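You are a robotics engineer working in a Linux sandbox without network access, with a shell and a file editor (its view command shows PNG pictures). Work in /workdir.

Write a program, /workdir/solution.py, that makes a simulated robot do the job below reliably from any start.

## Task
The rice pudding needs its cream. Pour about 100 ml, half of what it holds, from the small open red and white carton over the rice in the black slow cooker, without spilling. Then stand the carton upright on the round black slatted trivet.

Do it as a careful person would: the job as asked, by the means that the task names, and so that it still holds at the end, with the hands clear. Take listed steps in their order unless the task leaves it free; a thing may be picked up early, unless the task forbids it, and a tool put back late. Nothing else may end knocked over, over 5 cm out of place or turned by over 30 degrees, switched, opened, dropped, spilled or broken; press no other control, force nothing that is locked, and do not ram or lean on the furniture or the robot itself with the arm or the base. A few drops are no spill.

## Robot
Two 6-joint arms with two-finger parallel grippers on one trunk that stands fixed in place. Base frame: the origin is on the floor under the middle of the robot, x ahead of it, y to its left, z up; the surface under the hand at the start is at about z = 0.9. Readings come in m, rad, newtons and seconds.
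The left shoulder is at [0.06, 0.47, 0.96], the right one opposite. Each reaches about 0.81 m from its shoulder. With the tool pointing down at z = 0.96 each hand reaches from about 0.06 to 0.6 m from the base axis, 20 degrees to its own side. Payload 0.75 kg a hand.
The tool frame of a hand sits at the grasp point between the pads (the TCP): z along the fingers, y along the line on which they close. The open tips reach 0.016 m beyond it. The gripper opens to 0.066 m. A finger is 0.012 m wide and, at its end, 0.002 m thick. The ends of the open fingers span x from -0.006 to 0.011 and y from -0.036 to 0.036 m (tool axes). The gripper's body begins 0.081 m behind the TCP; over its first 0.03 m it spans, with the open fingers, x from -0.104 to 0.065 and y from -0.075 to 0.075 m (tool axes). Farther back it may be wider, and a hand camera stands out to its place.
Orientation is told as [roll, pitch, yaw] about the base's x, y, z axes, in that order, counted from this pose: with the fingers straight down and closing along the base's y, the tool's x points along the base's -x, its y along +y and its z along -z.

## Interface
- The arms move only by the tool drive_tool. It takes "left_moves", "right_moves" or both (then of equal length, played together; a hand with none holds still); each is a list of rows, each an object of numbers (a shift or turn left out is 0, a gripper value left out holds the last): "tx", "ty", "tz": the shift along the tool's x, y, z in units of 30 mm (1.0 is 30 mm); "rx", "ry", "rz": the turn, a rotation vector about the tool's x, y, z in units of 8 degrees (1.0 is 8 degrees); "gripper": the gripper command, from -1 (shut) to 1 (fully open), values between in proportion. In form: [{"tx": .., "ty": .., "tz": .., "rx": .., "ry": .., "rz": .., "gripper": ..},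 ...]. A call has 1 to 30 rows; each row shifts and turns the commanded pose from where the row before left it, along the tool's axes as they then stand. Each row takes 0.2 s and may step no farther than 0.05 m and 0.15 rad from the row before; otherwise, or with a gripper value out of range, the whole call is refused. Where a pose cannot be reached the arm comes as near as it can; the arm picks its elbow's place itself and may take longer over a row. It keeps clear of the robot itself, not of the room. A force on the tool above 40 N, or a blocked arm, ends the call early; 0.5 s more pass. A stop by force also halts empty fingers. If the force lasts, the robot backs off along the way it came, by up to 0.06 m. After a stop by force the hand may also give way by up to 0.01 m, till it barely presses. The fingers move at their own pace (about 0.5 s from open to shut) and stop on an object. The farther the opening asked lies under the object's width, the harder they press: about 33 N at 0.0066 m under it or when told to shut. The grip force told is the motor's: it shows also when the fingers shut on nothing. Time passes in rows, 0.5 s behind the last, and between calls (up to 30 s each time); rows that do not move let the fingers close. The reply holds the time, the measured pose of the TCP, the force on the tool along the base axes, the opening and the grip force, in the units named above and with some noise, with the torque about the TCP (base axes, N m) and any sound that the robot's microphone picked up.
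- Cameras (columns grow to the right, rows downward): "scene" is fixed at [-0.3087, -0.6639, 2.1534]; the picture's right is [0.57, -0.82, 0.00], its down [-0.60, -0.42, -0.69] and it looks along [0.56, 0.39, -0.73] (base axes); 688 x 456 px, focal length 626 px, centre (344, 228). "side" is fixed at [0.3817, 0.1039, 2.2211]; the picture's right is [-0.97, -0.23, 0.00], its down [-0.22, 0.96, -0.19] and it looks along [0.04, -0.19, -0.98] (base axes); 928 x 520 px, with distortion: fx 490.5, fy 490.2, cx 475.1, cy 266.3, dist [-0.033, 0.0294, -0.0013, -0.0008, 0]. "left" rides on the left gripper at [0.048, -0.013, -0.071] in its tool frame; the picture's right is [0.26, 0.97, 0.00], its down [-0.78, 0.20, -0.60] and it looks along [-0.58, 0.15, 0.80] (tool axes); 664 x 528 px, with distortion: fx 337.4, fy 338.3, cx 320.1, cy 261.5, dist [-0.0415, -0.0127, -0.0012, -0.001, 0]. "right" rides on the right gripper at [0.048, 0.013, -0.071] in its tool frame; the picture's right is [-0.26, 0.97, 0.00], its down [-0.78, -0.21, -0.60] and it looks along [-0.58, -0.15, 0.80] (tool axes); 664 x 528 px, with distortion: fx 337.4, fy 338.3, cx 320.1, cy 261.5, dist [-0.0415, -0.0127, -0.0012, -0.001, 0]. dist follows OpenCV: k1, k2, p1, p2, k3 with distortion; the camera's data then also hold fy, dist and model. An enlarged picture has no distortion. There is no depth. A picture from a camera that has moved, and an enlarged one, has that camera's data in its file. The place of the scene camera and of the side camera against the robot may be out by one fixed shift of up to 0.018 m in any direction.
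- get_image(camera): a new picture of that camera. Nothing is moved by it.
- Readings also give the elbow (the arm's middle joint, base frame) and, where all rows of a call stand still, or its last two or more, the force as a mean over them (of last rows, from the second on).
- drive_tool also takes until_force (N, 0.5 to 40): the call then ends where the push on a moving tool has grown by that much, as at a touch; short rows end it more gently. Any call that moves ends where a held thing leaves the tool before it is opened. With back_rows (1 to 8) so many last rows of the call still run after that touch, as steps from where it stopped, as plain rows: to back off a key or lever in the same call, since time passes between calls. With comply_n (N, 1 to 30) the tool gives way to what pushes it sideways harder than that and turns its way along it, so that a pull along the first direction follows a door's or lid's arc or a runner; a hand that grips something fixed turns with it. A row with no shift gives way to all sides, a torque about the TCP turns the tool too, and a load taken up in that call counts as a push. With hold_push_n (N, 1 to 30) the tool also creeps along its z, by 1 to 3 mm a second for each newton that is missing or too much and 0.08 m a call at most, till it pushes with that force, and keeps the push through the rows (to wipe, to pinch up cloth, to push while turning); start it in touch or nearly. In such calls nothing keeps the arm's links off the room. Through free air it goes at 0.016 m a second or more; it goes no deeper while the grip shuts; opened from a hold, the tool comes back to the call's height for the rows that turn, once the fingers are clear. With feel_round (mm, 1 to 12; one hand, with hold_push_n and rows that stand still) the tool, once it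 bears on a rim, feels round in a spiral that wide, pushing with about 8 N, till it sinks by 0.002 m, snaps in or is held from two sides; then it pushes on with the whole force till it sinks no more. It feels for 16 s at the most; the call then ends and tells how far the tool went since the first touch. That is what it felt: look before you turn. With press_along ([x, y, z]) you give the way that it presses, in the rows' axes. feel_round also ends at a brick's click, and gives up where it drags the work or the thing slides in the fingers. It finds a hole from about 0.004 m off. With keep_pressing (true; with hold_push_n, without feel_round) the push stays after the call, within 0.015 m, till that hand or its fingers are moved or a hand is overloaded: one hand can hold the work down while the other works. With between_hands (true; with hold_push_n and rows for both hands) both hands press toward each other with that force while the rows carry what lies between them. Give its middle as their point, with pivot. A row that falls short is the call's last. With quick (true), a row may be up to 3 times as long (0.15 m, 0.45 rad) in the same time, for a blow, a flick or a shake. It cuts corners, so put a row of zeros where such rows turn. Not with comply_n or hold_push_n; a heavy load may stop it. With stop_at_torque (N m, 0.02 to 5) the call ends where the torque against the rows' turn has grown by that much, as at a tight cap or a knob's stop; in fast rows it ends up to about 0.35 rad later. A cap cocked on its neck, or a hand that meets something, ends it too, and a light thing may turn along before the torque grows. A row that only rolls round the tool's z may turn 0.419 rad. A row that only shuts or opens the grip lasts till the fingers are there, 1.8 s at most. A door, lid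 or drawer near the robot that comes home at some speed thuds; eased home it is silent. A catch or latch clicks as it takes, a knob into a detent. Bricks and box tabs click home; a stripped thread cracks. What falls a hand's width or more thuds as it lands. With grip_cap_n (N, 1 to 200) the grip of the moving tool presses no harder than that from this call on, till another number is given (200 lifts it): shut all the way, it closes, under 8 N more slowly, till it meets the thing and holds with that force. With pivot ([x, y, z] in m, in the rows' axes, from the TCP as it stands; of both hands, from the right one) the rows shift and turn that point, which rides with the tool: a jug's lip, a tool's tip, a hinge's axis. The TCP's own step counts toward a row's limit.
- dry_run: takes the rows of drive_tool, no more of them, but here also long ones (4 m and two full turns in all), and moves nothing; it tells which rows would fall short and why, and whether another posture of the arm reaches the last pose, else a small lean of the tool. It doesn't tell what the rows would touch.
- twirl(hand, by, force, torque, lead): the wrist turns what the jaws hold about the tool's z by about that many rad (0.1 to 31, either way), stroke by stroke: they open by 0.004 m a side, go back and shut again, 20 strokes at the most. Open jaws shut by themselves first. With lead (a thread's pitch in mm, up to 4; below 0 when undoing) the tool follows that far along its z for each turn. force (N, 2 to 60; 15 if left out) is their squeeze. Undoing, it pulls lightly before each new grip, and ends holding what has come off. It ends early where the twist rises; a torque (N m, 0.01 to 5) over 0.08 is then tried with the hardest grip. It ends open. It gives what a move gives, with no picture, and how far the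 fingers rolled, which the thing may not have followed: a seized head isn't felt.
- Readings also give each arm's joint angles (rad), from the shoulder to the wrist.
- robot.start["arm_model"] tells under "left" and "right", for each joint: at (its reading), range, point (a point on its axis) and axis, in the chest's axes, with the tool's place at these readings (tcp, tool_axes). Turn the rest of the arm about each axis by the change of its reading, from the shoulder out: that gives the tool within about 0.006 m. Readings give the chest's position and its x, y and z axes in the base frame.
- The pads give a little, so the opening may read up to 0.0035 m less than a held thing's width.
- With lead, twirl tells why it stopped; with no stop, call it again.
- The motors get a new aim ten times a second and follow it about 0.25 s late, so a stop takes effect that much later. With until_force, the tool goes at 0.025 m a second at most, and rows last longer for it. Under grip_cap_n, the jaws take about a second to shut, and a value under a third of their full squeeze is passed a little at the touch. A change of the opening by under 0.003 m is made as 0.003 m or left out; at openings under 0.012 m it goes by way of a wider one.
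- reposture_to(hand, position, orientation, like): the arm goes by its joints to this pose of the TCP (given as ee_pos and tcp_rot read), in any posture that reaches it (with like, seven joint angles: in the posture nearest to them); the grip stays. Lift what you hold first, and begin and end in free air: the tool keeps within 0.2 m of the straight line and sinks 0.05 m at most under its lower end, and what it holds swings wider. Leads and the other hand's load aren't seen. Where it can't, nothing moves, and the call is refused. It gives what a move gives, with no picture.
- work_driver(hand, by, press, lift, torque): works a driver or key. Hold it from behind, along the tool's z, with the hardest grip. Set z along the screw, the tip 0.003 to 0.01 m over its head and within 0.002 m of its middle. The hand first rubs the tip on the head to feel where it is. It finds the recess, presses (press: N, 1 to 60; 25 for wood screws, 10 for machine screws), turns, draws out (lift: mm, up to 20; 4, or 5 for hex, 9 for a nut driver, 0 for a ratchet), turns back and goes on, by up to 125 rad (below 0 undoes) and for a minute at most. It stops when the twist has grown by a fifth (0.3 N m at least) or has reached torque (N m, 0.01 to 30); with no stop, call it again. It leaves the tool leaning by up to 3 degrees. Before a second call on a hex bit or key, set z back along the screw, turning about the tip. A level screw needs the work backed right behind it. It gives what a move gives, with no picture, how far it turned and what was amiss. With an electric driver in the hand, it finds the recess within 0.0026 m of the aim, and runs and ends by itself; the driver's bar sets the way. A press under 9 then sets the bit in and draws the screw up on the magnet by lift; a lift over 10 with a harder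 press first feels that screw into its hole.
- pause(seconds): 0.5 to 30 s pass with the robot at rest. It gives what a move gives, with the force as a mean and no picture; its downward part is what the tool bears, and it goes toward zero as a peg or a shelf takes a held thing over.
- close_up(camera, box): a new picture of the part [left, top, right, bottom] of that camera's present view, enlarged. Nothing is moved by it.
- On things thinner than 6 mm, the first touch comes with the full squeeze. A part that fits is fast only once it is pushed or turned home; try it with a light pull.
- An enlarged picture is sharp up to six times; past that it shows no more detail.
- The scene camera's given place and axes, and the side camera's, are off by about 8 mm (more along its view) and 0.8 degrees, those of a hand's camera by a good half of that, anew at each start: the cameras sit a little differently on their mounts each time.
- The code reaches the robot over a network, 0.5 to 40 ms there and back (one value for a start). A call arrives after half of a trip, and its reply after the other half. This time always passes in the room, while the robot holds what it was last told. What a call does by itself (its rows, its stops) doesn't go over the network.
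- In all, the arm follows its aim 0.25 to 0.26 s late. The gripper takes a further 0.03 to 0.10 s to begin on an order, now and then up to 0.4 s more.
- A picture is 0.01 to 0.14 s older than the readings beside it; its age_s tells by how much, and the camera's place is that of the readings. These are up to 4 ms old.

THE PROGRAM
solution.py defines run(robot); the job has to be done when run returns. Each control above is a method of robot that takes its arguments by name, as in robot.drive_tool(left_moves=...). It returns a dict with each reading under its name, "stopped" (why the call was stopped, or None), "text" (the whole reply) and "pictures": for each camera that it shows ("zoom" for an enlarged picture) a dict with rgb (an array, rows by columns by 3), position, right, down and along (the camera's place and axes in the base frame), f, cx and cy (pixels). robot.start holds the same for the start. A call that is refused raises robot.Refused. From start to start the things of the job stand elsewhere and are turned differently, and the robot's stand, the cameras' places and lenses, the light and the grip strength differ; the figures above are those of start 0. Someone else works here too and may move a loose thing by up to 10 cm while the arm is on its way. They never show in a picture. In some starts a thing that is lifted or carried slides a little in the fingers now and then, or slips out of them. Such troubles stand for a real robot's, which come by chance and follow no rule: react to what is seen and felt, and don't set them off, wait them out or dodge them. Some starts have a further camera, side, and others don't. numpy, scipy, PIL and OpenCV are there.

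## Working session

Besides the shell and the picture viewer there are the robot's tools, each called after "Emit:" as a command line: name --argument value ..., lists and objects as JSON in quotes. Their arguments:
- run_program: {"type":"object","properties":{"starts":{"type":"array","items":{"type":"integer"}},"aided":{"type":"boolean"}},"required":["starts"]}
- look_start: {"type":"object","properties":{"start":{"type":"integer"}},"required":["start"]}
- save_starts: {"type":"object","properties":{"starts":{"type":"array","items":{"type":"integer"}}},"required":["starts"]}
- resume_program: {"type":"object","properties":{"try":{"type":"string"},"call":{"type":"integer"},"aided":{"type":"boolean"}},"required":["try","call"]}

Start 0 reads:
time: 0.0
left_ee_pos: [0.3006, 0.4695, 1.1579]
left_tcp_rot: [0.0, 0.007, 0.002]
left_ft_force: [-0.1, -0.7, -0.2]
left_torque: [0.0, 0.04, -0.01]
left_grip_width: 0.0661
left_grasp_force: 0.0
left_joint angles: [0.002, -0.335, 0.0, 1.585, 0.0, 1.901, 0.002]
left_elbow: [0.0178, 0.4702, 1.2631]
right_ee_pos: [0.3002, -0.4703, 1.1585]
right_tcp_rot: [-0.002, 0.005, -0.003]
right_ft_force: [0.0, 0.3, -0.3]
right_torque: [-0.03, -0.05, 0.01]
right_grip_width: 0.0661
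right_grasp_force: 0.0
right_joint angles: [0.0, -0.337, 0.0, 1.585, -0.002, 1.901, 0.003]
right_elbow: [0.0169, -0.4701, 1.2631]
chest position: [-0.0, -0.0, 0.9602]
chest axes: [[1.0, 0.0, 0.0], [0.0, 1.0, 0.0], [0.0, 0.0, 1.0]]
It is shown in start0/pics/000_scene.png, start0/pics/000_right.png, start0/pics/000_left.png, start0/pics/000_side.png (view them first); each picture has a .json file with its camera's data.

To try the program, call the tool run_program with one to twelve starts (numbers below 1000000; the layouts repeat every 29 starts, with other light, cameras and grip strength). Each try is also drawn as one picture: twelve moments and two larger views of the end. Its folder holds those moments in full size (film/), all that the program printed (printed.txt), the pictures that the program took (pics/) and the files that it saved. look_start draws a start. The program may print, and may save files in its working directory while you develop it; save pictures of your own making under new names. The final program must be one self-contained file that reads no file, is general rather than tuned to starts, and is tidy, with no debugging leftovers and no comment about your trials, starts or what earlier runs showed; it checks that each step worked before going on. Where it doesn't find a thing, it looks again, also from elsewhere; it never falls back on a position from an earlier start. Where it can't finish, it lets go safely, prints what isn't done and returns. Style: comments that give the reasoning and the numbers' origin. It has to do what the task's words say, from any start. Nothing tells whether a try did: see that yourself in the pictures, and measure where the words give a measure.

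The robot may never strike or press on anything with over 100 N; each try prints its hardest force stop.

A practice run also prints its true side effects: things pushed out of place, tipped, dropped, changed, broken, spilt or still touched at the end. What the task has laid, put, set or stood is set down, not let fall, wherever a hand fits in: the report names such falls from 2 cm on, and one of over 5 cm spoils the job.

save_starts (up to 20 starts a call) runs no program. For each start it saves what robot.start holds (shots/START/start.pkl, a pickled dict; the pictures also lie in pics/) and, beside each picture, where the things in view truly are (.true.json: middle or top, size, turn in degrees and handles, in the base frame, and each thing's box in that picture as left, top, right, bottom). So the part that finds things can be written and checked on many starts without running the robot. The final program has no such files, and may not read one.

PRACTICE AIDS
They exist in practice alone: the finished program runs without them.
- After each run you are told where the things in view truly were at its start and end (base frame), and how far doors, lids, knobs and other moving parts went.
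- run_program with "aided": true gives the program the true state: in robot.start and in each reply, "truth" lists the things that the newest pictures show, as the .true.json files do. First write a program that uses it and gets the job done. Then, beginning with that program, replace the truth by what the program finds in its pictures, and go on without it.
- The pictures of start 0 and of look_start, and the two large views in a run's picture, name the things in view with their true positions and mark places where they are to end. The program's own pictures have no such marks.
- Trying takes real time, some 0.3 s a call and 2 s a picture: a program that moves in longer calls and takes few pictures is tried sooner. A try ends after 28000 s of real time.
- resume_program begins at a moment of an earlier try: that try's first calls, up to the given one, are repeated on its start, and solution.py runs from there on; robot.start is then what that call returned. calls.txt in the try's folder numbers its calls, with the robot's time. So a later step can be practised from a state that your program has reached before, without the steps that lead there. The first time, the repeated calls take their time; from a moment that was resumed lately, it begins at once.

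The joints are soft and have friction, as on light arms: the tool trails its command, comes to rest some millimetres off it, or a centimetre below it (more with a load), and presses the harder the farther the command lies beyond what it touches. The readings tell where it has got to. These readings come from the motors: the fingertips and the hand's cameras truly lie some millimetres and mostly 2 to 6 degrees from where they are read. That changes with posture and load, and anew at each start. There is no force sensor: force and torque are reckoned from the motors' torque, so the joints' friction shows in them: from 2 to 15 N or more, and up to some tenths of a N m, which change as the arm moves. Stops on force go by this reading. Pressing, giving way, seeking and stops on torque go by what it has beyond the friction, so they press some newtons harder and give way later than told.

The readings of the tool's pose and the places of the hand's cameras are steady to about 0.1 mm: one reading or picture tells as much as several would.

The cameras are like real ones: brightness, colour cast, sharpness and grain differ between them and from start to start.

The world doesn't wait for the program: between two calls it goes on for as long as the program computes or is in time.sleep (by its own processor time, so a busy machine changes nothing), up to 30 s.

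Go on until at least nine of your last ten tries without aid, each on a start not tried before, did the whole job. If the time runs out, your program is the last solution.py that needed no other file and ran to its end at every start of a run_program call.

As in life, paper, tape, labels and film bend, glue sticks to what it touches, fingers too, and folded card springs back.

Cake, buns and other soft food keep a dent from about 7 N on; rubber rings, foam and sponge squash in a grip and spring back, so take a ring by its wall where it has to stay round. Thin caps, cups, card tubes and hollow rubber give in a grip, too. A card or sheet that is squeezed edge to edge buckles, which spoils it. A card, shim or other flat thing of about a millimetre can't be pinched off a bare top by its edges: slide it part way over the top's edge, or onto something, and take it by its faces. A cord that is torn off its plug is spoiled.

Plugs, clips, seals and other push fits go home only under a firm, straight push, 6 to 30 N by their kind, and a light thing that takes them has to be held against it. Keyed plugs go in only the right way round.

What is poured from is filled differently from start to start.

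```bash
cd /workdir; ls -laR . | head -60; cat start0/pics/*.json; nproc; free -g; python3 -V; pip list 2>/dev/null
```

```text
.:
total 16
drwxr-xr-x  4 agent agent 4096 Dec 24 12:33 .
drwxr-xr-x 22 root  root  4096 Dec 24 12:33 ..
drwxr-xr-x  2 agent agent 4096 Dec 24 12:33 pics
drwxr-xr-x  3 agent agent 4096 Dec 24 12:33 start0

./pics:
total 8
drwxr-xr-x 2 agent agent 4096 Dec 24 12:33 .
drwxr-xr-x 4 agent agent 4096 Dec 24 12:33 ..

./start0:
total 12
drwxr-xr-x 3 agent agent 4096 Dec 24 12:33 .
drwxr-xr-x 4 agent agent 4096 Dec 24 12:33 ..
drwxr-xr-x 2 agent agent 4096 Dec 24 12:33 pics

./start0/pics:
total 2172
drwxr-xr-x 2 agent agent   4096 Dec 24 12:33 .
drwxr-xr-x 3 agent agent   4096 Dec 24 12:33 ..
-rw-r--r-- 1 agent agent    278 Jan  1  1970 000_left.json
-rw-r--r-- 1 agent agent 415297 Jan  1  1970 000_left.png
-rw-r--r-- 1 agent agent    279 Jan  1  1970 000_right.json
-rw-r--r-- 1 agent agent 468671 Jan  1  1970 000_right.png
-rw-r--r-- 1 agent agent    200 Jan  1  1970 000_scene.json
-rw-r--r-- 1 agent agent 540964 Jan  1  1970 000_scene.png
-rw-r--r-- 1 agent agent    278 Jan  1  1970 000_side.json
-rw-r--r-- 1 agent agent 765403 Jan  1  1970 000_side.png
{"position": [0.2527, 0.4571, 1.2298], "right": [-0.2576, 0.9662, 0.0017], "down": [0.7797, 0.2068, 0.5909], "along": [0.5706, 0.1535, -0.8068], "f": 337.4, "cx": 320.1, "cy": 261.5, "fy": 338.3, "dist": [-0.0415, -0.0127, -0.0012, -0.001, 0], "model": "radial", "age_s": 0.052}{"position": [0.253, -0.4573, 1.2305], "right": [0.2597, 0.9657, -0.0027], "down": [0.7782, -0.2077, 0.5927], "along": [0.5718, -0.156, -0.8054], "f": 337.4, "cx": 320.1, "cy": 261.5, "fy": 338.3, "dist": [-0.0415, -0.0127, -0.0012, -0.001, 0], "model": "radial", "age_s": 0.025}{"position": [-0.3087, -0.6639, 2.1534], "right":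 [0.5729, -0.8196, 0.0], "down": [-0.5961, -0.4167, -0.6863], "along": [0.5625, 0.3932, -0.7273], "f": 626.4, "cx": 344.0, "cy": 228.0, "age_s": 0.083}{"position": [0.3817, 0.1039, 2.2211], "right": [-0.9738, -0.2274, 0.0], "down": [-0.2231, 0.9556, -0.1923], "along": [0.0437, -0.1872, -0.9813], "f": 490.5, "cx": 475.1, "cy": 266.3, "fy": 490.2, "dist": [-0.033, 0.0294, -0.0013, -0.0008, 0], "model": "radial", "age_s": 0.059}2
               total        used        free      shared  buff/cache   available
Mem:               3           0           3           0           0           3
Swap:              0           0           0
Python 3.13.15
```

View /workdir/start0/pics/000_scene.png

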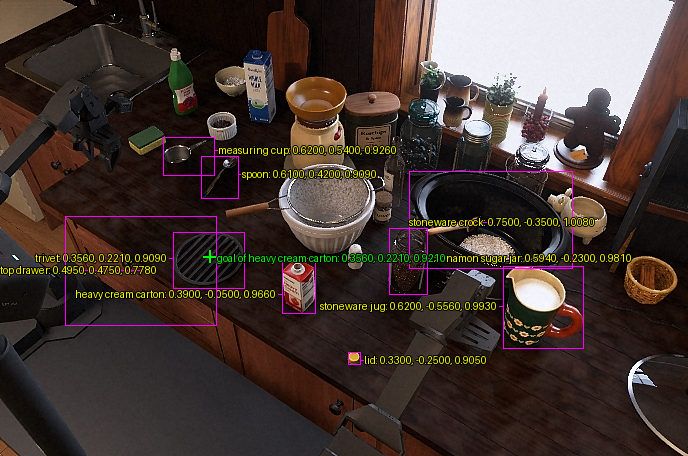

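View /workdir/start0/pics/000_side.png

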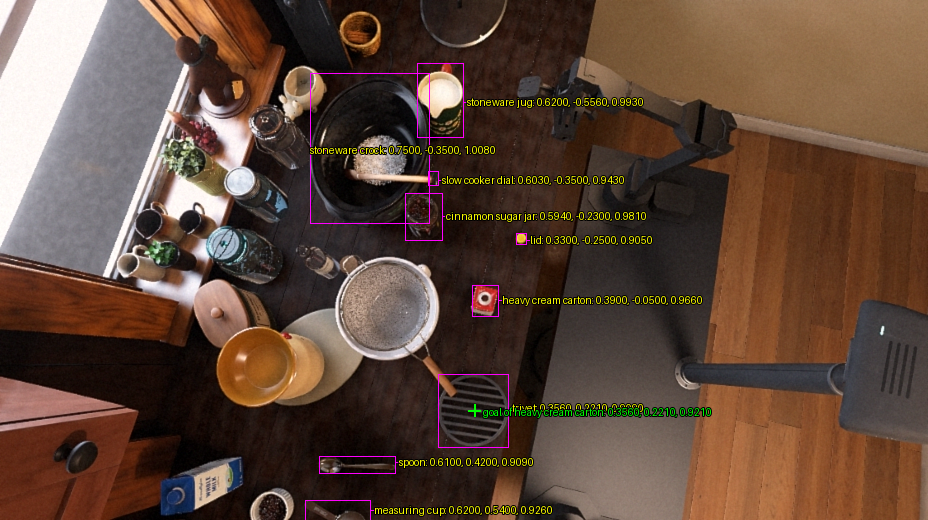

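View /workdir/start0/pics/000_right.png

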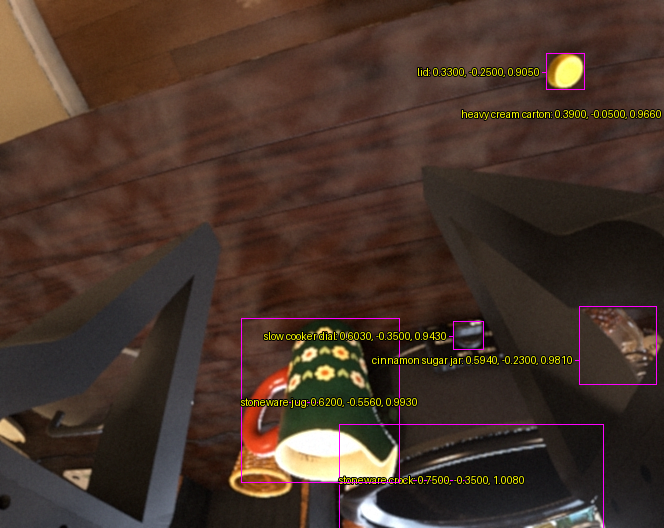

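View /workdir/start0/pics/000_left.png

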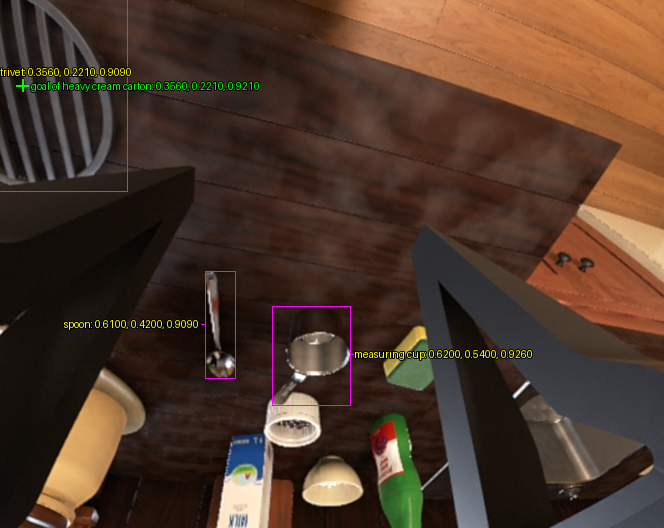

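Emit:
save_starts --starts '[0,1,2,3,4,5,6,7,8,9,10,11,12,13,14,15,16,17,18,19]'

```text
shots/0: start.pkl, pics/000_scene.true.json, pics/000_right.true.json, pics/000_left.true.json, pics/000_side.true.json
shots/1: start.pkl, pics/000_scene.true.json, pics/000_right.true.json, pics/000_left.true.json, pics/000_side.true.json
shots/2: start.pkl, pics/000_scene.true.json, pics/000_right.true.json, pics/000_left.true.json, pics/000_side.true.json
shots/3: start.pkl, pics/000_scene.true.json, pics/000_right.true.json, pics/000_left.true.json, pics/000_side.true.json
shots/4: start.pkl, pics/000_scene.true.json, pics/000_right.true.json, pics/000_left.true.json, pics/000_side.true.json
shots/5: start.pkl, pics/000_scene.true.json, pics/000_right.true.json, pics/000_left.true.json, pics/000_side.true.json
shots/6: start.pkl, pics/000_scene.true.json, pics/000_right.true.json, pics/000_left.true.json, pics/000_side.true.json
shots/7: start.pkl, pics/000_scene.true.json, pics/000_right.true.json, pics/000_left.true.json, pics/000_side.true.json
shots/8: start.pkl, pics/000_scene.true.json, pics/000_right.true.json, pics/000_left.true.json, pics/000_side.true.json
shots/9: start.pkl, pics/000_scene.true.json, pics/000_right.true.json, pics/000_left.true.json, pics/000_side.true.json
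shots/10: start.pkl, pics/000_scene.true.json, pics/000_right.true.json, pics/000_left.true.json, pics/000_side.true.json
shots/11: start.pkl, pics/000_scene.true.json, pics/000_right.true.json, pics/000_left.true.json, pics/000_side.true.json
shots/12: start.pkl, pics/000_scene.true.json, pics/000_right.true.json, pics/000_left.true.json, pics/000_side.true.json
shots/13: start.pkl, pics/000_scene.true.json, pics/000_right.true.json, pics/000_left.true.json, pics/000_side.true.json
shots/14: start.pkl, pics/000_scene.true.json, pics/000_right.true.json, pics/000_left.true.json, pics/000_side.true.json
shots/15: start.pkl, pics/000_scene.true.json, pics/000_right.true.json, pics/000_left.true.json, pics/000_side.true.json
shots/16: start.pkl, pics/000_scene.true.json, pics/000_right.true.json, pics/000_left.true.json, pics/000_side.true.json
shots/17: start.pkl, pics/000_scene.true.json, pics/000_right.true.json, pics/000_left.true.json, pics/000_side.true.json
shots/18: start.pkl, pics/000_scene.true.json, pics/000_right.true.json, pics/000_left.true.json, pics/000_side.true.json
shots/19: start.pkl, pics/000_scene.true.json, pics/000_right.true.json, pics/000_left.true.json, pics/000_side.true.json
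```

Emit:
save_starts --starts '[20,21,22,23,24,25,26,27,28,29,30,31,32,33,34,35,36,37,38,39]'

```text
shots/20: start.pkl, pics/000_scene.true.json, pics/000_right.true.json, pics/000_left.true.json, pics/000_side.true.json
shots/21: start.pkl, pics/000_scene.true.json, pics/000_right.true.json, pics/000_left.true.json, pics/000_side.true.json
shots/22: start.pkl, pics/000_scene.true.json, pics/000_right.true.json, pics/000_left.true.json, pics/000_side.true.json
shots/23: start.pkl, pics/000_scene.true.json, pics/000_right.true.json, pics/000_left.true.json, pics/000_side.true.json
shots/24: start.pkl, pics/000_scene.true.json, pics/000_right.true.json, pics/000_left.true.json, pics/000_side.true.json
shots/25: start.pkl, pics/000_scene.true.json, pics/000_right.true.json, pics/000_left.true.json, pics/000_side.true.json
shots/26: start.pkl, pics/000_scene.true.json, pics/000_right.true.json, pics/000_left.true.json, pics/000_side.true.json
shots/27: start.pkl, pics/000_scene.true.json, pics/000_right.true.json, pics/000_left.true.json, pics/000_side.true.json
shots/28: start.pkl, pics/000_scene.true.json, pics/000_right.true.json, pics/000_left.true.json, pics/000_side.true.json
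shots/29: start.pkl, pics/000_scene.true.json, pics/000_right.true.json, pics/000_left.true.json, pics/000_side.true.json
shots/30: start.pkl, pics/000_scene.true.json, pics/000_right.true.json, pics/000_left.true.json, pics/000_side.true.json
shots/31: start.pkl, pics/000_scene.true.json, pics/000_right.true.json, pics/000_left.true.json, pics/000_side.true.json
shots/32: start.pkl, pics/000_scene.true.json, pics/000_right.true.json, pics/000_left.true.json, pics/000_side.true.json
shots/33: start.pkl, pics/000_scene.true.json, pics/000_right.true.json, pics/000_left.true.json, pics/000_side.true.json
shots/34: start.pkl, pics/000_scene.true.json, pics/000_right.true.json, pics/000_left.true.json, pics/000_side.true.json
shots/35: start.pkl, pics/000_scene.true.json, pics/000_right.true.json, pics/000_left.true.json, pics/000_side.true.json
shots/36: start.pkl, pics/000_scene.true.json, pics/000_right.true.json, pics/000_left.true.json, pics/000_side.true.json
shots/37: start.pkl, pics/000_scene.true.json, pics/000_right.true.json, pics/000_left.true.json, pics/000_side.true.json
shots/38: start.pkl, pics/000_scene.true.json, pics/000_right.true.json, pics/000_left.true.json, pics/000_side.true.json
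shots/39: start.pkl, pics/000_scene.true.json, pics/000_right.true.json, pics/000_left.true.json, pics/000_side.true.json
```

```bash
cd /workdir; ls shots/0 shots/0/pics; cat shots/0/pics/000_scene.true.json; echo; cat shots/0/pics/000_side.true.json; echo; python3 -c "
import pickle,numpy as np
d=pickle.load(open('shots/0/start.pkl','rb'))
for k,v in d.items():
    if k=='pictures':
        for c,p in v.items(): print(c,{a:(b if a!='rgb' else b.shape) for a,b in p.items()})
    else: print(k,':',v)
"; python3 -c "import scipy,cv2,PIL,numpy;print(scipy.__version__,cv2.__version__,PIL.__version__,numpy.__version__)"; python3 -c "import matplotlib"; python3 -c "import mujoco"; python3 -c "import sklearn"; which gcc
```

```text
shots/0:
pics
start.pkl

shots/0/pics:
000_left.json
000_left.png
000_left.true.json
000_right.json
000_right.png
000_right.true.json
000_scene.json
000_scene.png
000_scene.true.json
000_side.json
000_side.png
000_side.true.json
{"time_s": 0.0, "things": [{"name": "heavy cream carton", "centre": [0.39, -0.05, 0.966], "size": [0.057, 0.057, 0.133], "yaw": -90.0, "tilt": 0, "foot_top_z": [0.9, 1.033], "box": [282, 258, 315, 313]}, {"name": "stoneware crock", "centre": [0.75, -0.35, 1.008], "size": [0.4, 0.287, 0.153], "yaw": -90.0, "tilt": 0, "foot_top_z": [0.932, 1.085], "box": [409, 171, 572, 268]}, {"name": "trivet", "centre": [0.356, 0.221, 0.909], "size": [0.18, 0.18, 0.018], "yaw": 5.0, "tilt": 0, "foot_top_z": [0.9, 0.918], "box": [173, 232, 244, 288]}, {"name": "lid", "centre": [0.33, -0.25, 0.905], "size": [0.027, 0.027, 0.011], "yaw": -90.0, "tilt": 0, "foot_top_z": [0.9, 0.911], "box": [348, 352, 360, 364]}, {"name": "stoneware jug", "centre": [0.62, -0.556, 0.993], "size": [0.187, 0.116, 0.187], "yaw": 94.0, "tilt": 0, "foot_top_z": [0.9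, 1.087], "handles": [[0.625, -0.635, 1.008]], "box": [503, 266, 583, 348]}, {"name": "measuring cup", "centre": [0.62, 0.54, 0.926], "size": [0.165, 0.078, 0.052], "yaw": -15.0, "tilt": 0, "foot_top_z": [0.9, 0.952], "handles": [[0.667, 0.527, 0.95]], "box": [163, 137, 214, 175]}, {"name": "slow cooker dial", "centre": [0.603, -0.35, 0.943], "handles": [[0.596, -0.35, 0.943]], "moves": "turns", "axis": [1.0, 0.0, 0.0], "pivot": [0.612, -0.35, 0.943], "now": 0.0, "shut_open": [0.0, 180.0]}, {"name": "cinnamon sugar jar", "centre": [0.594, -0.23, 0.981], "size": [0.087, 0.087, 0.163], "yaw": -90.0, "tilt": 0, "foot_top_z": [0.9, 1.063], "box": [389, 228, 427, 294]}, {"name": "spoon", "centre": [0.61, 0.42, 0.909], "size": [0.189, 0.039, 0.018], "yaw": 10.0, "tilt": 0, "foot_top_z": [0.9, 0.918], "handles": [[0.584, 0.415, 0.908]], "box": [201, 156, 238, 198]}, {"name": "top drawer", "centre": [0.495, 0.475, 0.778], "handles": [[0.268, 0.475, 0.796]], "moves": "slides", "axis": [-1.0, 0.0, 0.0], "now": 0.0, "shut_open": [0.0, 0.465], "box": [65, 216, 216, 325]}]}
{"time_s": 0.0, "things": [{"name": "heavy cream carton", "centre": [0.39, -0.05, 0.966], "size": [0.057, 0.057, 0.133], "yaw": -90.0, "tilt": 0, "foot_top_z": [0.9, 1.033], "box": [472, 285, 498, 316]}, {"name": "stoneware crock", "centre": [0.75, -0.35, 1.008], "size": [0.4, 0.287, 0.153], "yaw": -90.0, "tilt": 0, "foot_top_z": [0.932, 1.085], "box": [310, 73, 429, 223]}, {"name": "trivet", "centre": [0.356, 0.221, 0.909], "size": [0.18, 0.18, 0.018], "yaw": 5.0, "tilt": 0, "foot_top_z": [0.9, 0.918], "box": [438, 374, 508, 447]}, {"name": "lid", "centre": [0.33, -0.25, 0.905], "size": [0.027, 0.027, 0.011], "yaw": -90.0, "tilt": 0, "foot_top_z": [0.9, 0.911], "box": [516, 233, 526, 244]}, {"name": "stoneware jug",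 "centre": [0.62, -0.556, 0.993], "size": [0.187, 0.116, 0.187], "yaw": 94.0, "tilt": 0, "foot_top_z": [0.9, 1.087], "handles": [[0.625, -0.635, 1.008]], "box": [417, 63, 463, 137]}, {"name": "measuring cup", "centre": [0.62, 0.54, 0.926], "size": [0.165, 0.078, 0.052], "yaw": -15.0, "tilt": 0, "foot_top_z": [0.9, 0.952], "handles": [[0.667, 0.527, 0.95]], "box": [305, 500, 370, 534]}, {"name": "slow cooker dial", "centre": [0.603, -0.35, 0.943], "handles": [[0.596, -0.35, 0.943]], "moves": "turns", "axis": [1.0, 0.0, 0.0], "pivot": [0.612, -0.35, 0.943], "now": 0.0, "shut_open": [0.0, 180.0], "box": [428, 171, 438, 185]}, {"name": "cinnamon sugar jar", "centre": [0.594, -0.23, 0.981], "size": [0.087, 0.087, 0.163], "yaw": -90.0, "tilt": 0, "foot_top_z": [0.9, 1.063], "box": [405, 193, 442, 240]}, {"name": "spoon", "centre": [0.61, 0.42, 0.909], "size": [0.189, 0.039, 0.018], "yaw": 10.0, "tilt": 0, "foot_top_z": [0.9, 0.918], "handles": [[0.584, 0.415, 0.908]], "box": [319, 456, 395, 473]}, {"name": "top drawer", "centre": [0.495, 0.475, 0.778], "handles": [[0.268, 0.475, 0.796]], "moves": "slides", "axis": [-1.0, 0.0, 0.0], "now": 0.0, "shut_open": [0.0, 0.465]}]}
stopped : None
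text : time: 0.0
left_ee_pos: [0.3006, 0.4695, 1.1579]
left_tcp_rot: [0.0, 0.007, 0.002]
left_ft_force: [-0.1, -0.7, -0.2]
left_torque: [0.0, 0.04, -0.01]
left_grip_width: 0.0661
left_grasp_force: 0.0
left_joint angles: [0.002, -0.335, 0.0, 1.585, 0.0, 1.901, 0.002]
left_elbow: [0.0178, 0.4702, 1.2631]
right_ee_pos: [0.3002, -0.4703, 1.1585]
right_tcp_rot: [-0.002, 0.005, -0.003]
right_ft_force: [0.0, 0.3, -0.3]
right_torque: [-0.03, -0.05, 0.01]
right_grip_width: 0.0661
right_grasp_force: 0.0
right_joint angles: [0.0, -0.337, 0.0, 1.585, -0.002, 1.901, 0.003]
right_elbow: [0.0169, -0.4701, 1.2631]
chest position: [-0.0, -0.0, 0.9602]
chest axes: [[1.0, 0.0, 0.0], [0.0, 1.0, 0.0], [0.0, 0.0, 1.0]]
time : 0.0
left_ee_pos : [0.3006, 0.4695, 1.1579]
left_tcp_rot : [0.0, 0.007, 0.002]
left_ft_force : [-0.1, -0.7, -0.2]
left_torque : [0.0, 0.04, -0.01]
left_grip_width : 0.0661
left_grasp_force : 0.0
left_joint angles : [0.002, -0.335, 0.0, 1.585, 0.0, 1.901, 0.002]
left_elbow : [0.0178, 0.4702, 1.2631]
right_ee_pos : [0.3002, -0.4703, 1.1585]
right_tcp_rot : [-0.002, 0.005, -0.003]
right_ft_force : [0.0, 0.3, -0.3]
right_torque : [-0.03, -0.05, 0.01]
right_grip_width : 0.0661
right_grasp_force : 0.0
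right_joint angles : [0.0, -0.337, 0.0, 1.585, -0.002, 1.901, 0.003]
right_elbow : [0.0169, -0.4701, 1.2631]
chest position : [-0.0, -0.0, 0.9602]
chest axes : [[1.0, 0.0, 0.0], [0.0, 1.0, 0.0], [0.0, 0.0, 1.0]]
scene {'position': array([-0.3087, -0.6639,  2.1534]), 'right': array([ 0.5729, -0.8196,  0.    ]), 'down': array([-0.5961, -0.4167, -0.6863]), 'along': array([ 0.5625,  0.3932, -0.7273]), 'f': 626.4, 'cx': 344.0, 'cy': 228.0, 'age_s': 0.083, 'rgb': (456, 688, 3)}
right {'position': array([ 0.253 , -0.4573,  1.2305]), 'right': array([ 0.2597,  0.9657, -0.0027]), 'down': array([ 0.7782, -0.2077,  0.5927]), 'along': array([ 0.5718, -0.156 , -0.8054]), 'f': 337.4, 'cx': 320.1, 'cy': 261.5, 'fy': 338.3, 'dist': array([-0.0415, -0.0127, -0.0012, -0.001 ,  0.    ]), 'model': 'radial', 'age_s': 0.025, 'rgb': (528, 664, 3)}
left {'position': array([0.2527, 0.4571, 1.2298]), 'right': array([-0.2576,  0.9662,  0.0017]), 'down': array([0.7797, 0.2068, 0.5909]), 'along': array([ 0.5706,  0.1535, -0.8068]), 'f': 337.4, 'cx': 320.1, 'cy': 261.5, 'fy': 338.3, 'dist': array([-0.0415, -0.0127, -0.0012, -0.001 ,  0.    ]), 'model': 'radial', 'age_s': 0.052, 'rgb': (528, 664, 3)}
side {'position': array([0.3817, 0.1039, 2.2211]), 'right': array([-0.9738, -0.2274,  0.    ]), 'down': array([-0.2231,  0.9556, -0.1923]), 'along': array([ 0.0437, -0.1872, -0.9813]), 'f': 490.5, 'cx': 475.1, 'cy': 266.3, 'fy': 490.2, 'dist': array([-0.033 ,  0.0294, -0.0013, -0.0008,  0.    ]), 'model': 'radial', 'age_s': 0.059, 'rgb': (520, 928, 3)}
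arm_model : {'left': {'at': [0.00175, -0.33528, 0.0, 1.58424, -0.00017, 1.90084, 0.00227], 'range': [[-3.05433, 3.05433], [-1.81514, 1.22173], [0.0, 0.0], [0.03491, 3.10669], [-3.05433, 3.05433], [-1.8326, 2.19911], [-3.05433, 3.05433]], 'point': [[0.06, 0.47, -0.0481], [0.06, 0.47, 0.0], [0.06, 0.47, 0.0], [0.0175, 0.4701, 0.3029], [0.2072, 0.4697, 0.3662], [0.3021, 0.4696, 0.3978], [0.3012, 0.4696, 0.2931]], 'axis': [[0.0, 0.0, -1.0], [0.0017, 1.0, 0.0], [0.0, 0.0, 0.0], [0.0017, 1.0, 0.0], [-0.9486, 0.0016, -0.3164], [0.0016, 1.0, 0.0002], [0.008, -0.0003, 1.0]], 'slides': [False, False, False, False, False, False, False], 'tcp': [0.3006, 0.4696, 0.1981], 'tool_axes': [[-1.0, -0.0013, 0.0072], [-0.0013, 1.0, 0.0003], [-0.0072, 0.0003, -1.0]]}, 'right': {'at': [-0.00035, -0.33702, 0.0, 1.58406, -0.00122, 1.90066, 0.00262], 'range': [[-3.05433, 3.05433], [-1.81514, 1.22173], [0.0, 0.0], [0.03491, 3.10669], [-3.05433, 3.05433], [-1.8326, 2.19911], [-3.05433, 3.05433]], 'point': [[0.06, -0.47, -0.048], [0.06, -0.47, 0.0], [0.06, -0.47, 0.0], [0.017, -0.47, 0.3028], [0.2066, -0.47, 0.3664], [0.3014, -0.4701, 0.3982], [0.3008, -0.4702, 0.2935]], 'axis': [[0.0, 0.0, 1.0], [0.0003, 1.0, 0.0], [0.0, 0.0, 0.0], [0.0003, 1.0, 0.0], [0.9481, -0.0003, 0.3181], [0.0007, 1.0, -0.0011], [-0.0061, -0.0011, -1.0]], 'slides': [False, False, False, False, False, False, False], 'tcp': [0.3003, -0.4703, 0.1985], 'tool_axes': [[-1.0, 0.0041, 0.0053], [0.0041, 1.0, -0.0011], [-0.0053, -0.0011, -1.0]]}}
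1.16.1 4.12.0 12.3.0 2.3.5Traceback (most recent call last):
  File "<string>", line 1, in <module>
    import matplotlib
ModuleNotFoundError: No module named 'matplotlib'
Traceback (most recent call last):
  File "<string>", line 1, in <module>
    import sklearn
ModuleNotFoundError: No module named 'sklearn'
which: no gcc in (/usr/local/sbin:/usr/local/bin:/usr/sbin:/usr/bin:/sbin:/bin)
```

```bash
cd /workdir; mkdir -p dev; cat > dev/common.py <<'E'
import pickle, json, os, numpy as np, cv2
def load(s):
    d=pickle.load(open(f'/workdir/shots/{s}/start.pkl','rb'))
    T={}
    for c in ('left','right','side','scene'):
        f=f'/workdir/shots/{s}/pics/000_{c}.true.json'
        if os.path.exists(f):
            for t in json.load(open(f))['things']:
                T.setdefault(t['name'],{}).update({k:v for k,v in t.items() if k!='box'})
                if 'box' in t: T[t['name']]['box_'+c]=t['box']
    return d,T
def sheet(ims,cols,path=None):
    h=max(i.shape[0] for i in ims);w=max(i.shape[1] for i in ims)
    rows=(len(ims)+cols-1)//cols
    S=np.zeros((rows*h,cols*w,3),np.uint8)
    for k,i in enumerate(ims):
        if i.ndim==2: i=np.dstack([i]*3)
        S[k//cols*h:k//cols*h+i.shape[0],k%cols*w:k%cols*w+i.shape[1]]=i
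    if path: cv2.imwrite(path,S[...,::-1])
    return S
def label(im,t):
    im=np.ascontiguousarray(im).copy();cv2.putText(im,str(t),(4,18),0,0.6,(0,255,255),2);return im
E
cd dev; python3 -c "
from common import *
for s in range(40):
    d,T=load(s)
    def f(n):
        t=T.get(n)
        return '%s y%s'%(t['centre'],t.get('yaw')) if t else None
    print(s,'side' in d['pictures'],'C',f('heavy cream carton'),'K',f('stoneware crock'),'T',f('trivet'), d['pictures']['scene']['position'],d['pictures']['scene']['f'])
names=set()
for s in range(40):
    d,T=load(s)
    print(s,d['left_ee_pos'],d['right_ee_pos'],d['chest position'],[(n,t['centre'][:2]) for n,t in T.items() if n in('stoneware jug','cinnamon sugar jar','lid')])
    names|=set(T)
print(names)
sheet([label(load(s)[0]['pictures']['scene']['rgb'],s) for s in range(0,9)],3,'a.png')
"
```

```text
0 True C [0.39, -0.05, 0.966] y-90.0 K [0.75, -0.35, 1.008] y-90.0 T [0.356, 0.221, 0.909] y5.0 [-0.3087 -0.6639  2.1534] 626.4
1 True C [0.39, 0.0, 0.966] y-90.0 K [0.75, -0.3, 1.008] y-90.0 T [0.357, 0.274, 0.909] y-115.0 [-0.2714  0.7411  2.062 ] 529.1
2 True C [0.39, -0.15, 0.966] y-90.0 K [0.75, -0.45, 1.008] y-90.0 T [0.353, 0.181, 0.909] y74.0 [-0.2319 -0.769   2.2293] 626.4
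3 True C [0.39, -0.05, 0.966] y-90.0 K [0.75, -0.35, 1.008] y-90.0 T [0.363, 0.175, 0.909] y0.0 [-0.1095 -0.7311  1.7013] 518.0
4 True C [0.39, -0.05, 0.966] y-90.0 K [0.75, -0.35, 1.008] y-90.0 T [0.382, 0.287, 0.909] y-18.0 [-0.398   1.1476  2.1901] 626.4
5 True C [0.39, -0.05, 0.966] y-90.0 K [0.75, -0.35, 1.008] y-90.0 T [0.352, 0.137, 0.909] y-164.0 [-0.0832 -0.7247  1.7486] 523.3
6 True C [0.39, -0.1, 0.966] y-90.0 K [0.75, -0.4, 1.008] y-90.0 T [0.334, 0.098, 0.909] y170.0 [-0.2346 -0.6772  1.7082] 531.1
7 True C [0.39, -0.1, 0.966] y-90.0 K [0.75, -0.4, 1.008] y-90.0 T [0.331, 0.192, 0.909] y84.0 [-0.0957 -0.5376  1.9645] 519.9
8 True C [0.39, -0.05, 0.966] y-90.0 K [0.75, -0.35, 1.008] y-90.0 T [0.353, 0.205, 0.909] y-81.0 [-0.103  -0.0021  1.493 ] 279.3
9 True C [0.39, 0.0, 0.966] y-90.0 K [0.75, -0.3, 1.008] y-90.0 T [0.341, 0.255, 0.909] y-104.0 [-0.0997  0.0098  1.4996] 270.2
10 True C [0.39, -0.05, 0.966] y-90.0 K [0.75, -0.35, 1.008] y-90.0 T [0.339, 0.158, 0.909] y95.0 [-0.0086  0.7174  1.7398] 465.1
11 True C [0.39, 0.0, 0.966] y-90.0 K [0.75, -0.3, 1.008] y-90.0 T [0.358, 0.282, 0.909] y169.0 [-0.0937 -0.6519  1.7542] 512.2
12 True C [0.39, -0.15, 0.966] y-90.0 K [0.75, -0.45, 1.008] y-90.0 T [0.325, 0.168, 0.909] y0.0 [-0.2969 -0.5438  1.8175] 523.8
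13 True C [0.39, -0.05, 0.966] y-90.0 K [0.75, -0.35, 1.008] y-90.0 T [0.354, 0.103, 0.909] y1.0 [-0.4726 -0.6846  1.9751] 626.4
14 True C [0.39, -0.05, 0.966] y-90.0 K [0.75, -0.35, 1.008] y-90.0 T [0.353, 0.283, 0.909] y115.0 [-0.1597 -0.573   1.8232] 509.4
15 True C [0.39, -0.05, 0.966] y-90.0 K [0.75, -0.35, 1.008] y-90.0 T [0.348, 0.213, 0.909] y157.0 [ 0.3909 -0.6717  2.0275] 579.9
16 True C [0.39, -0.05, 0.966] y-90.0 K [0.75, -0.35, 1.008] y-90.0 T [0.338, 0.202, 0.909] y168.0 [-0.3924 -0.7565  2.0254] 626.4
17 True C [0.39, -0.05, 0.966] y-90.0 K [0.75, -0.35, 1.008] y-90.0 T [0.354, 0.132, 0.909] y-22.0 [0.4112 0.5677 2.04  ] 509.3
18 True C [0.39, -0.05, 0.966] y-90.0 K [0.75, -0.35, 1.008] y-90.0 T [0.368, 0.176, 0.909] y15.0 [-0.2312 -0.5961  1.6982] 537.5
19 True C [0.39, -0.1, 0.966] y-90.0 K [0.75, -0.4, 1.008] y-90.0 T [0.349, 0.152, 0.909] y12.0 [-0.3334 -0.8262  2.0633] 626.4
20 True C [0.39, -0.15, 0.966] y-90.0 K [0.75, -0.45, 1.008] y-90.0 T [0.343, 0.159, 0.909] y90.0 [-0.2474 -0.5891  1.8228] 520.7
21 True C [0.39, -0.05, 0.966] y-90.0 K [0.75, -0.35, 1.008] y-90.0 T [0.35, 0.245, 0.909] y71.0 [-0.0274 -0.5365  1.9596] 516.4
22 True C [0.39, -0.05, 0.966] y-90.0 K [0.75, -0.35, 1.008] y-90.0 T [0.346, 0.228, 0.909] y152.0 [-0.2264 -0.9713  1.9652] 626.4
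23 True C [0.39, -0.05, 0.966] y-90.0 K [0.75, -0.35, 1.008] y-90.0 T [0.338, 0.13, 0.909] y179.0 [ 0.5304 -1.0006  2.2187] 626.4
24 True C [0.39, -0.05, 0.966] y-90.0 K [0.75, -0.35, 1.008] y-90.0 T [0.358, 0.212, 0.909] y161.0 [0.1597 0.4795 2.0355] 404.0
25 True C [0.39, -0.05, 0.966] y-90.0 K [0.75, -0.35, 1.008] y-90.0 T [0.374, 0.107, 0.909] y9.0 [-0.2745 -0.6458  2.1739] 626.4
26 True C [0.39, -0.1, 0.966] y-90.0 K [0.75, -0.4, 1.008] y-90.0 T [0.395, 0.228, 0.909] y-86.0 [-0.1035 -0.0109  1.4931] 271.8
27 True C [0.39, -0.05, 0.966] y-90.0 K [0.75, -0.35, 1.008] y-90.0 T [0.356, 0.143, 0.909] y61.0 [-0.1129 -0.7447  1.6865] 521.1
28 True C [0.39, -0.1, 0.966] y-90.0 K [0.75, -0.4, 1.008] y-90.0 T [0.371, 0.19, 0.909] y-172.0 [-0.0208 -0.5841  1.9588] 519.0
29 True C [0.39, -0.05, 0.966] y-90.0 K [0.75, -0.35, 1.008] y-90.0 T [0.356, 0.221, 0.909] y5.0 [-0.1351 -0.7106  1.7072] 510.7
30 True C [0.39, 0.0, 0.966] y-90.0 K [0.75, -0.3, 1.008] y-90.0 T [0.357, 0.274, 0.909] y-115.0 [ 0.4567 -0.6255  2.0217] 561.8
31 True C [0.39, -0.15, 0.966] y-90.0 K [0.75, -0.45, 1.008] y-90.0 T [0.353, 0.181, 0.909] y74.0 [-0.0967 -0.5241  1.9932] 519.1
32 True C [0.39, -0.05, 0.966] y-90.0 K [0.75, -0.35, 1.008] y-90.0 T [0.363, 0.175, 0.909] y0.0 [ 0.2454 -0.6414  2.0101] 542.9
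33 True C [0.39, -0.05, 0.966] y-90.0 K [0.75, -0.35, 1.008] y-90.0 T [0.382, 0.287, 0.909] y-18.0 [-0.161  -0.6371  1.7314] 507.8
34 True C [0.39, -0.05, 0.966] y-90.0 K [0.75, -0.35, 1.008] y-90.0 T [0.352, 0.137, 0.909] y-164.0 [0.2392 0.5779 2.0018] 463.4
35 True C [0.39, -0.1, 0.966] y-90.0 K [0.75, -0.4, 1.008] y-90.0 T [0.334, 0.098, 0.909] y170.0 [-0.3293 -0.9246  1.9858] 626.4
36 True C [0.39, -0.1, 0.966] y-90.0 K [0.75, -0.4, 1.008] y-90.0 T [0.331, 0.192, 0.909] y84.0 [ 0.5598 -0.7234  2.0412] 430.9
37 True C [0.39, -0.05, 0.966] y-90.0 K [0.75, -0.35, 1.008] y-90.0 T [0.353, 0.205, 0.909] y-81.0 [-0.1897 -0.5497  1.8093] 531.6
38 True C [0.39, 0.0, 0.966] y-90.0 K [0.75, -0.3, 1.008] y-90.0 T [0.341, 0.255, 0.909] y-104.0 [-0.0675  0.626   1.7898] 446.8
39 True C [0.39, -0.05, 0.966] y-90.0 K [0.75, -0.35, 1.008] y-90.0 T [0.339, 0.158, 0.909] y95.0 [-0.1049 -0.6989  1.7701] 519.9
0 [0.3006, 0.4695, 1.1579] [0.3002, -0.4703, 1.1585] [-0.0, -0.0, 0.9602] [('lid', [0.33, -0.25]), ('stoneware jug', [0.62, -0.556]), ('cinnamon sugar jar', [0.594, -0.23])]
1 [0.3007, 0.4698, 1.1583] [0.3005, -0.4701, 1.1582] [0.0, 0.0, 0.9598] [('stoneware jug', [0.62, -0.506]), ('lid', [0.33, -0.2])]
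2 [0.3007, 0.47, 1.1584] [0.3005, -0.47, 1.1582] [0.0001, 0.0001, 0.9599] [('lid', [0.33, -0.35]), ('cinnamon sugar jar', [0.594, -0.33]), ('stoneware jug', [0.62, -0.656])]
3 [0.3007, 0.4706, 1.1574] [0.3005, -0.4701, 1.1581] [-0.0001, 0.0001, 0.9599] [('lid', [0.33, -0.25]), ('stoneware jug', [0.62, -0.556]), ('cinnamon sugar jar', [0.594, -0.23])]
4 [0.3006, 0.4697, 1.158] [0.301, -0.47, 1.1582] [-0.0001, -0.0001, 0.96] [('lid', [0.33, -0.25]), ('stoneware jug', [0.62, -0.556]), ('cinnamon sugar jar', [0.594, -0.23])]
5 [0.3004, 0.4694, 1.1582] [0.3004, -0.4697, 1.1582] [-0.0001, 0.0, 0.96] [('lid', [0.33, -0.25]), ('stoneware jug', [0.62, -0.556]), ('cinnamon sugar jar', [0.594, -0.23])]
6 [0.3005, 0.4703, 1.1577] [0.3003, -0.4702, 1.1584] [-0.0001, -0.0, 0.9599] [('lid', [0.33, -0.3]), ('stoneware jug', [0.62, -0.606]), ('cinnamon sugar jar', [0.594, -0.28])]
7 [0.3006, 0.4699, 1.1581] [0.3007, -0.4697, 1.1586] [-0.0, -0.0, 0.9601] [('lid', [0.33, -0.3]), ('stoneware jug', [0.62, -0.606]), ('cinnamon sugar jar', [0.594, -0.28])]
8 [0.3, 0.4705, 1.1582] [0.3003, -0.4701, 1.1582] [0.0, 0.0, 0.96] [('lid', [0.33, -0.25]), ('stoneware jug', [0.62, -0.556]), ('cinnamon sugar jar', [0.594, -0.23])]
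9 [0.3006, 0.4704, 1.1579] [0.3002, -0.4697, 1.1585] [-0.0001, -0.0001, 0.96] [('stoneware jug', [0.62, -0.506]), ('lid', [0.33, -0.2])]
10 [0.3007, 0.4699, 1.1579] [0.3003, -0.4704, 1.1584] [-0.0001, -0.0002, 0.9598] [('lid', [0.33, -0.25]), ('stoneware jug', [0.62, -0.556]), ('cinnamon sugar jar', [0.594, -0.23])]
11 [0.3006, 0.4706, 1.158] [0.3006, -0.4702, 1.1585] [0.0, 0.0002, 0.96] [('stoneware jug', [0.62, -0.506]), ('lid', [0.33, -0.2])]
12 [0.3003, 0.4698, 1.1584] [0.3006, -0.4703, 1.1581] [0.0001, 0.0001, 0.9601] [('lid', [0.33, -0.35]), ('cinnamon sugar jar', [0.594, -0.33]), ('stoneware jug', [0.62, -0.656])]
13 [0.3005, 0.4698, 1.1582] [0.3001, -0.4697, 1.1586] [0.0001, -0.0002, 0.9599] [('lid', [0.33, -0.25]), ('stoneware jug', [0.62, -0.556]), ('cinnamon sugar jar', [0.594, -0.23])]
14 [0.3, 0.4693, 1.1585] [0.3005, -0.4702, 1.1588] [0.0, -0.0003, 0.9601] [('lid', [0.33, -0.25]), ('stoneware jug', [0.62, -0.556]), ('cinnamon sugar jar', [0.594, -0.23])]
15 [0.3004, 0.4699, 1.1581] [0.3002, -0.4697, 1.1583] [0.0001, -0.0, 0.96] [('lid', [0.33, -0.25]), ('stoneware jug', [0.62, -0.556]), ('cinnamon sugar jar', [0.594, -0.23])]
16 [0.3002, 0.4701, 1.1585] [0.3004, -0.4704, 1.1582] [0.0001, 0.0001, 0.9602] [('lid', [0.33, -0.25]), ('stoneware jug', [0.62, -0.556]), ('cinnamon sugar jar', [0.594, -0.23])]
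17 [0.3007, 0.4701, 1.1579] [0.3004, -0.4701, 1.1582] [0.0, 0.0001, 0.9601] [('lid', [0.33, -0.25]), ('stoneware jug', [0.62, -0.556]), ('cinnamon sugar jar', [0.594, -0.23])]
18 [0.3002, 0.4703, 1.1577] [0.3005, -0.4701, 1.1587] [0.0001, 0.0, 0.96] [('lid', [0.33, -0.25]), ('stoneware jug', [0.62, -0.556]), ('cinnamon sugar jar', [0.594, -0.23])]
19 [0.3002, 0.4698, 1.158] [0.3001, -0.4695, 1.1584] [-0.0, -0.0001, 0.9602] [('lid', [0.33, -0.3]), ('stoneware jug', [0.62, -0.606]), ('cinnamon sugar jar', [0.594, -0.28])]
20 [0.3005, 0.4697, 1.158] [0.3007, -0.4701, 1.1583] [0.0001, -0.0002, 0.96] [('lid', [0.33, -0.35]), ('cinnamon sugar jar', [0.594, -0.33]), ('stoneware jug', [0.62, -0.656])]
21 [0.3004, 0.4699, 1.1584] [0.3006, -0.4701, 1.1587] [0.0002, 0.0, 0.9602] [('lid', [0.33, -0.25]), ('stoneware jug', [0.62, -0.556]), ('cinnamon sugar jar', [0.594, -0.23])]
22 [0.3005, 0.4696, 1.1579] [0.3007, -0.4704, 1.1582] [0.0, 0.0, 0.9601] [('lid', [0.33, -0.25]), ('stoneware jug', [0.62, -0.556]), ('cinnamon sugar jar', [0.594, -0.23])]
23 [0.3004, 0.4705, 1.1576] [0.3005, -0.4701, 1.1586] [0.0001, 0.0002, 0.9599] [('lid', [0.33, -0.25]), ('stoneware jug', [0.62, -0.556]), ('cinnamon sugar jar', [0.594, -0.23])]
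24 [0.3003, 0.4706, 1.1577] [0.3007, -0.47, 1.1586] [-0.0, -0.0001, 0.9599] [('lid', [0.33, -0.25]), ('stoneware jug', [0.62, -0.556]), ('cinnamon sugar jar', [0.594, -0.23])]
25 [0.3006, 0.4706, 1.1584] [0.3005, -0.4698, 1.1582] [0.0, 0.0001, 0.96] [('lid', [0.33, -0.25]), ('stoneware jug', [0.62, -0.556]), ('cinnamon sugar jar', [0.594, -0.23])]
26 [0.3001, 0.4696, 1.1584] [0.301, -0.4702, 1.1584] [0.0, 0.0001, 0.9601] [('lid', [0.33, -0.3]), ('stoneware jug', [0.62, -0.606]), ('cinnamon sugar jar', [0.594, -0.28])]
27 [0.3005, 0.4702, 1.1577] [0.3004, -0.4696, 1.1581] [0.0, -0.0, 0.9601] [('lid', [0.33, -0.25]), ('stoneware jug', [0.62, -0.556]), ('cinnamon sugar jar', [0.594, -0.23])]
28 [0.3002, 0.4696, 1.1581] [0.3, -0.4701, 1.1582] [-0.0, 0.0, 0.9598] [('lid', [0.33, -0.3]), ('stoneware jug', [0.62, -0.606]), ('cinnamon sugar jar', [0.594, -0.28])]
29 [0.3005, 0.4697, 1.158] [0.3004, -0.4703, 1.1585] [0.0001, 0.0001, 0.96] [('lid', [0.33, -0.25]), ('stoneware jug', [0.62, -0.556]), ('cinnamon sugar jar', [0.594, -0.23])]
30 [0.3006, 0.4698, 1.1581] [0.3005, -0.4704, 1.1581] [-0.0, -0.0001, 0.96] [('stoneware jug', [0.62, -0.506]), ('lid', [0.33, -0.2])]
31 [0.3005, 0.4699, 1.1581] [0.3004, -0.4697, 1.1581] [0.0001, -0.0001, 0.96] [('lid', [0.33, -0.35]), ('cinnamon sugar jar', [0.594, -0.33]), ('stoneware jug', [0.62, -0.656])]
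32 [0.3007, 0.4705, 1.1576] [0.3005, -0.4702, 1.1584] [0.0002, 0.0001, 0.96] [('lid', [0.33, -0.25]), ('stoneware jug', [0.62, -0.556]), ('cinnamon sugar jar', [0.594, -0.23])]
33 [0.3003, 0.4697, 1.1579] [0.301, -0.4699, 1.1585] [0.0001, -0.0001, 0.9601] [('lid', [0.33, -0.25]), ('stoneware jug', [0.62, -0.556]), ('cinnamon sugar jar', [0.594, -0.23])]
34 [0.3004, 0.4694, 1.1582] [0.3003, -0.4699, 1.1586] [-0.0, 0.0001, 0.9599] [('lid', [0.33, -0.25]), ('stoneware jug', [0.62, -0.556]), ('cinnamon sugar jar', [0.594, -0.23])]
35 [0.3006, 0.4704, 1.1577] [0.3005, -0.47, 1.1584] [-0.0002, -0.0001, 0.9601] [('lid', [0.33, -0.3]), ('stoneware jug', [0.62, -0.606]), ('cinnamon sugar jar', [0.594, -0.28])]
36 [0.3004, 0.4696, 1.1581] [0.3004, -0.4698, 1.1586] [-0.0, -0.0002, 0.9601] [('lid', [0.33, -0.3]), ('stoneware jug', [0.62, -0.606]), ('cinnamon sugar jar', [0.594, -0.28])]
37 [0.2999, 0.4705, 1.158] [0.3001, -0.4703, 1.1582] [-0.0001, -0.0001, 0.96] [('lid', [0.33, -0.25]), ('stoneware jug', [0.62, -0.556]), ('cinnamon sugar jar', [0.594, -0.23])]
38 [0.3006, 0.4702, 1.1582] [0.3004, -0.4696, 1.1585] [-0.0001, 0.0001, 0.96] [('stoneware jug', [0.62, -0.506]), ('lid', [0.33, -0.2])]
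39 [0.3005, 0.4701, 1.158] [0.3004, -0.4705, 1.1581] [0.0, 0.0, 0.96] [('lid', [0.33, -0.25]), ('stoneware jug', [0.62, -0.556]), ('cinnamon sugar jar', [0.594, -0.23])]
{'measuring cup', 'heavy cream carton', 'sponge', 'spoon', 'stoneware jug', 'cinnamon sugar jar', 'top drawer', 'wooden spoon', 'stoneware crock', 'trivet', 'salt shaker', 'slow cooker dial', 'lid'}
```

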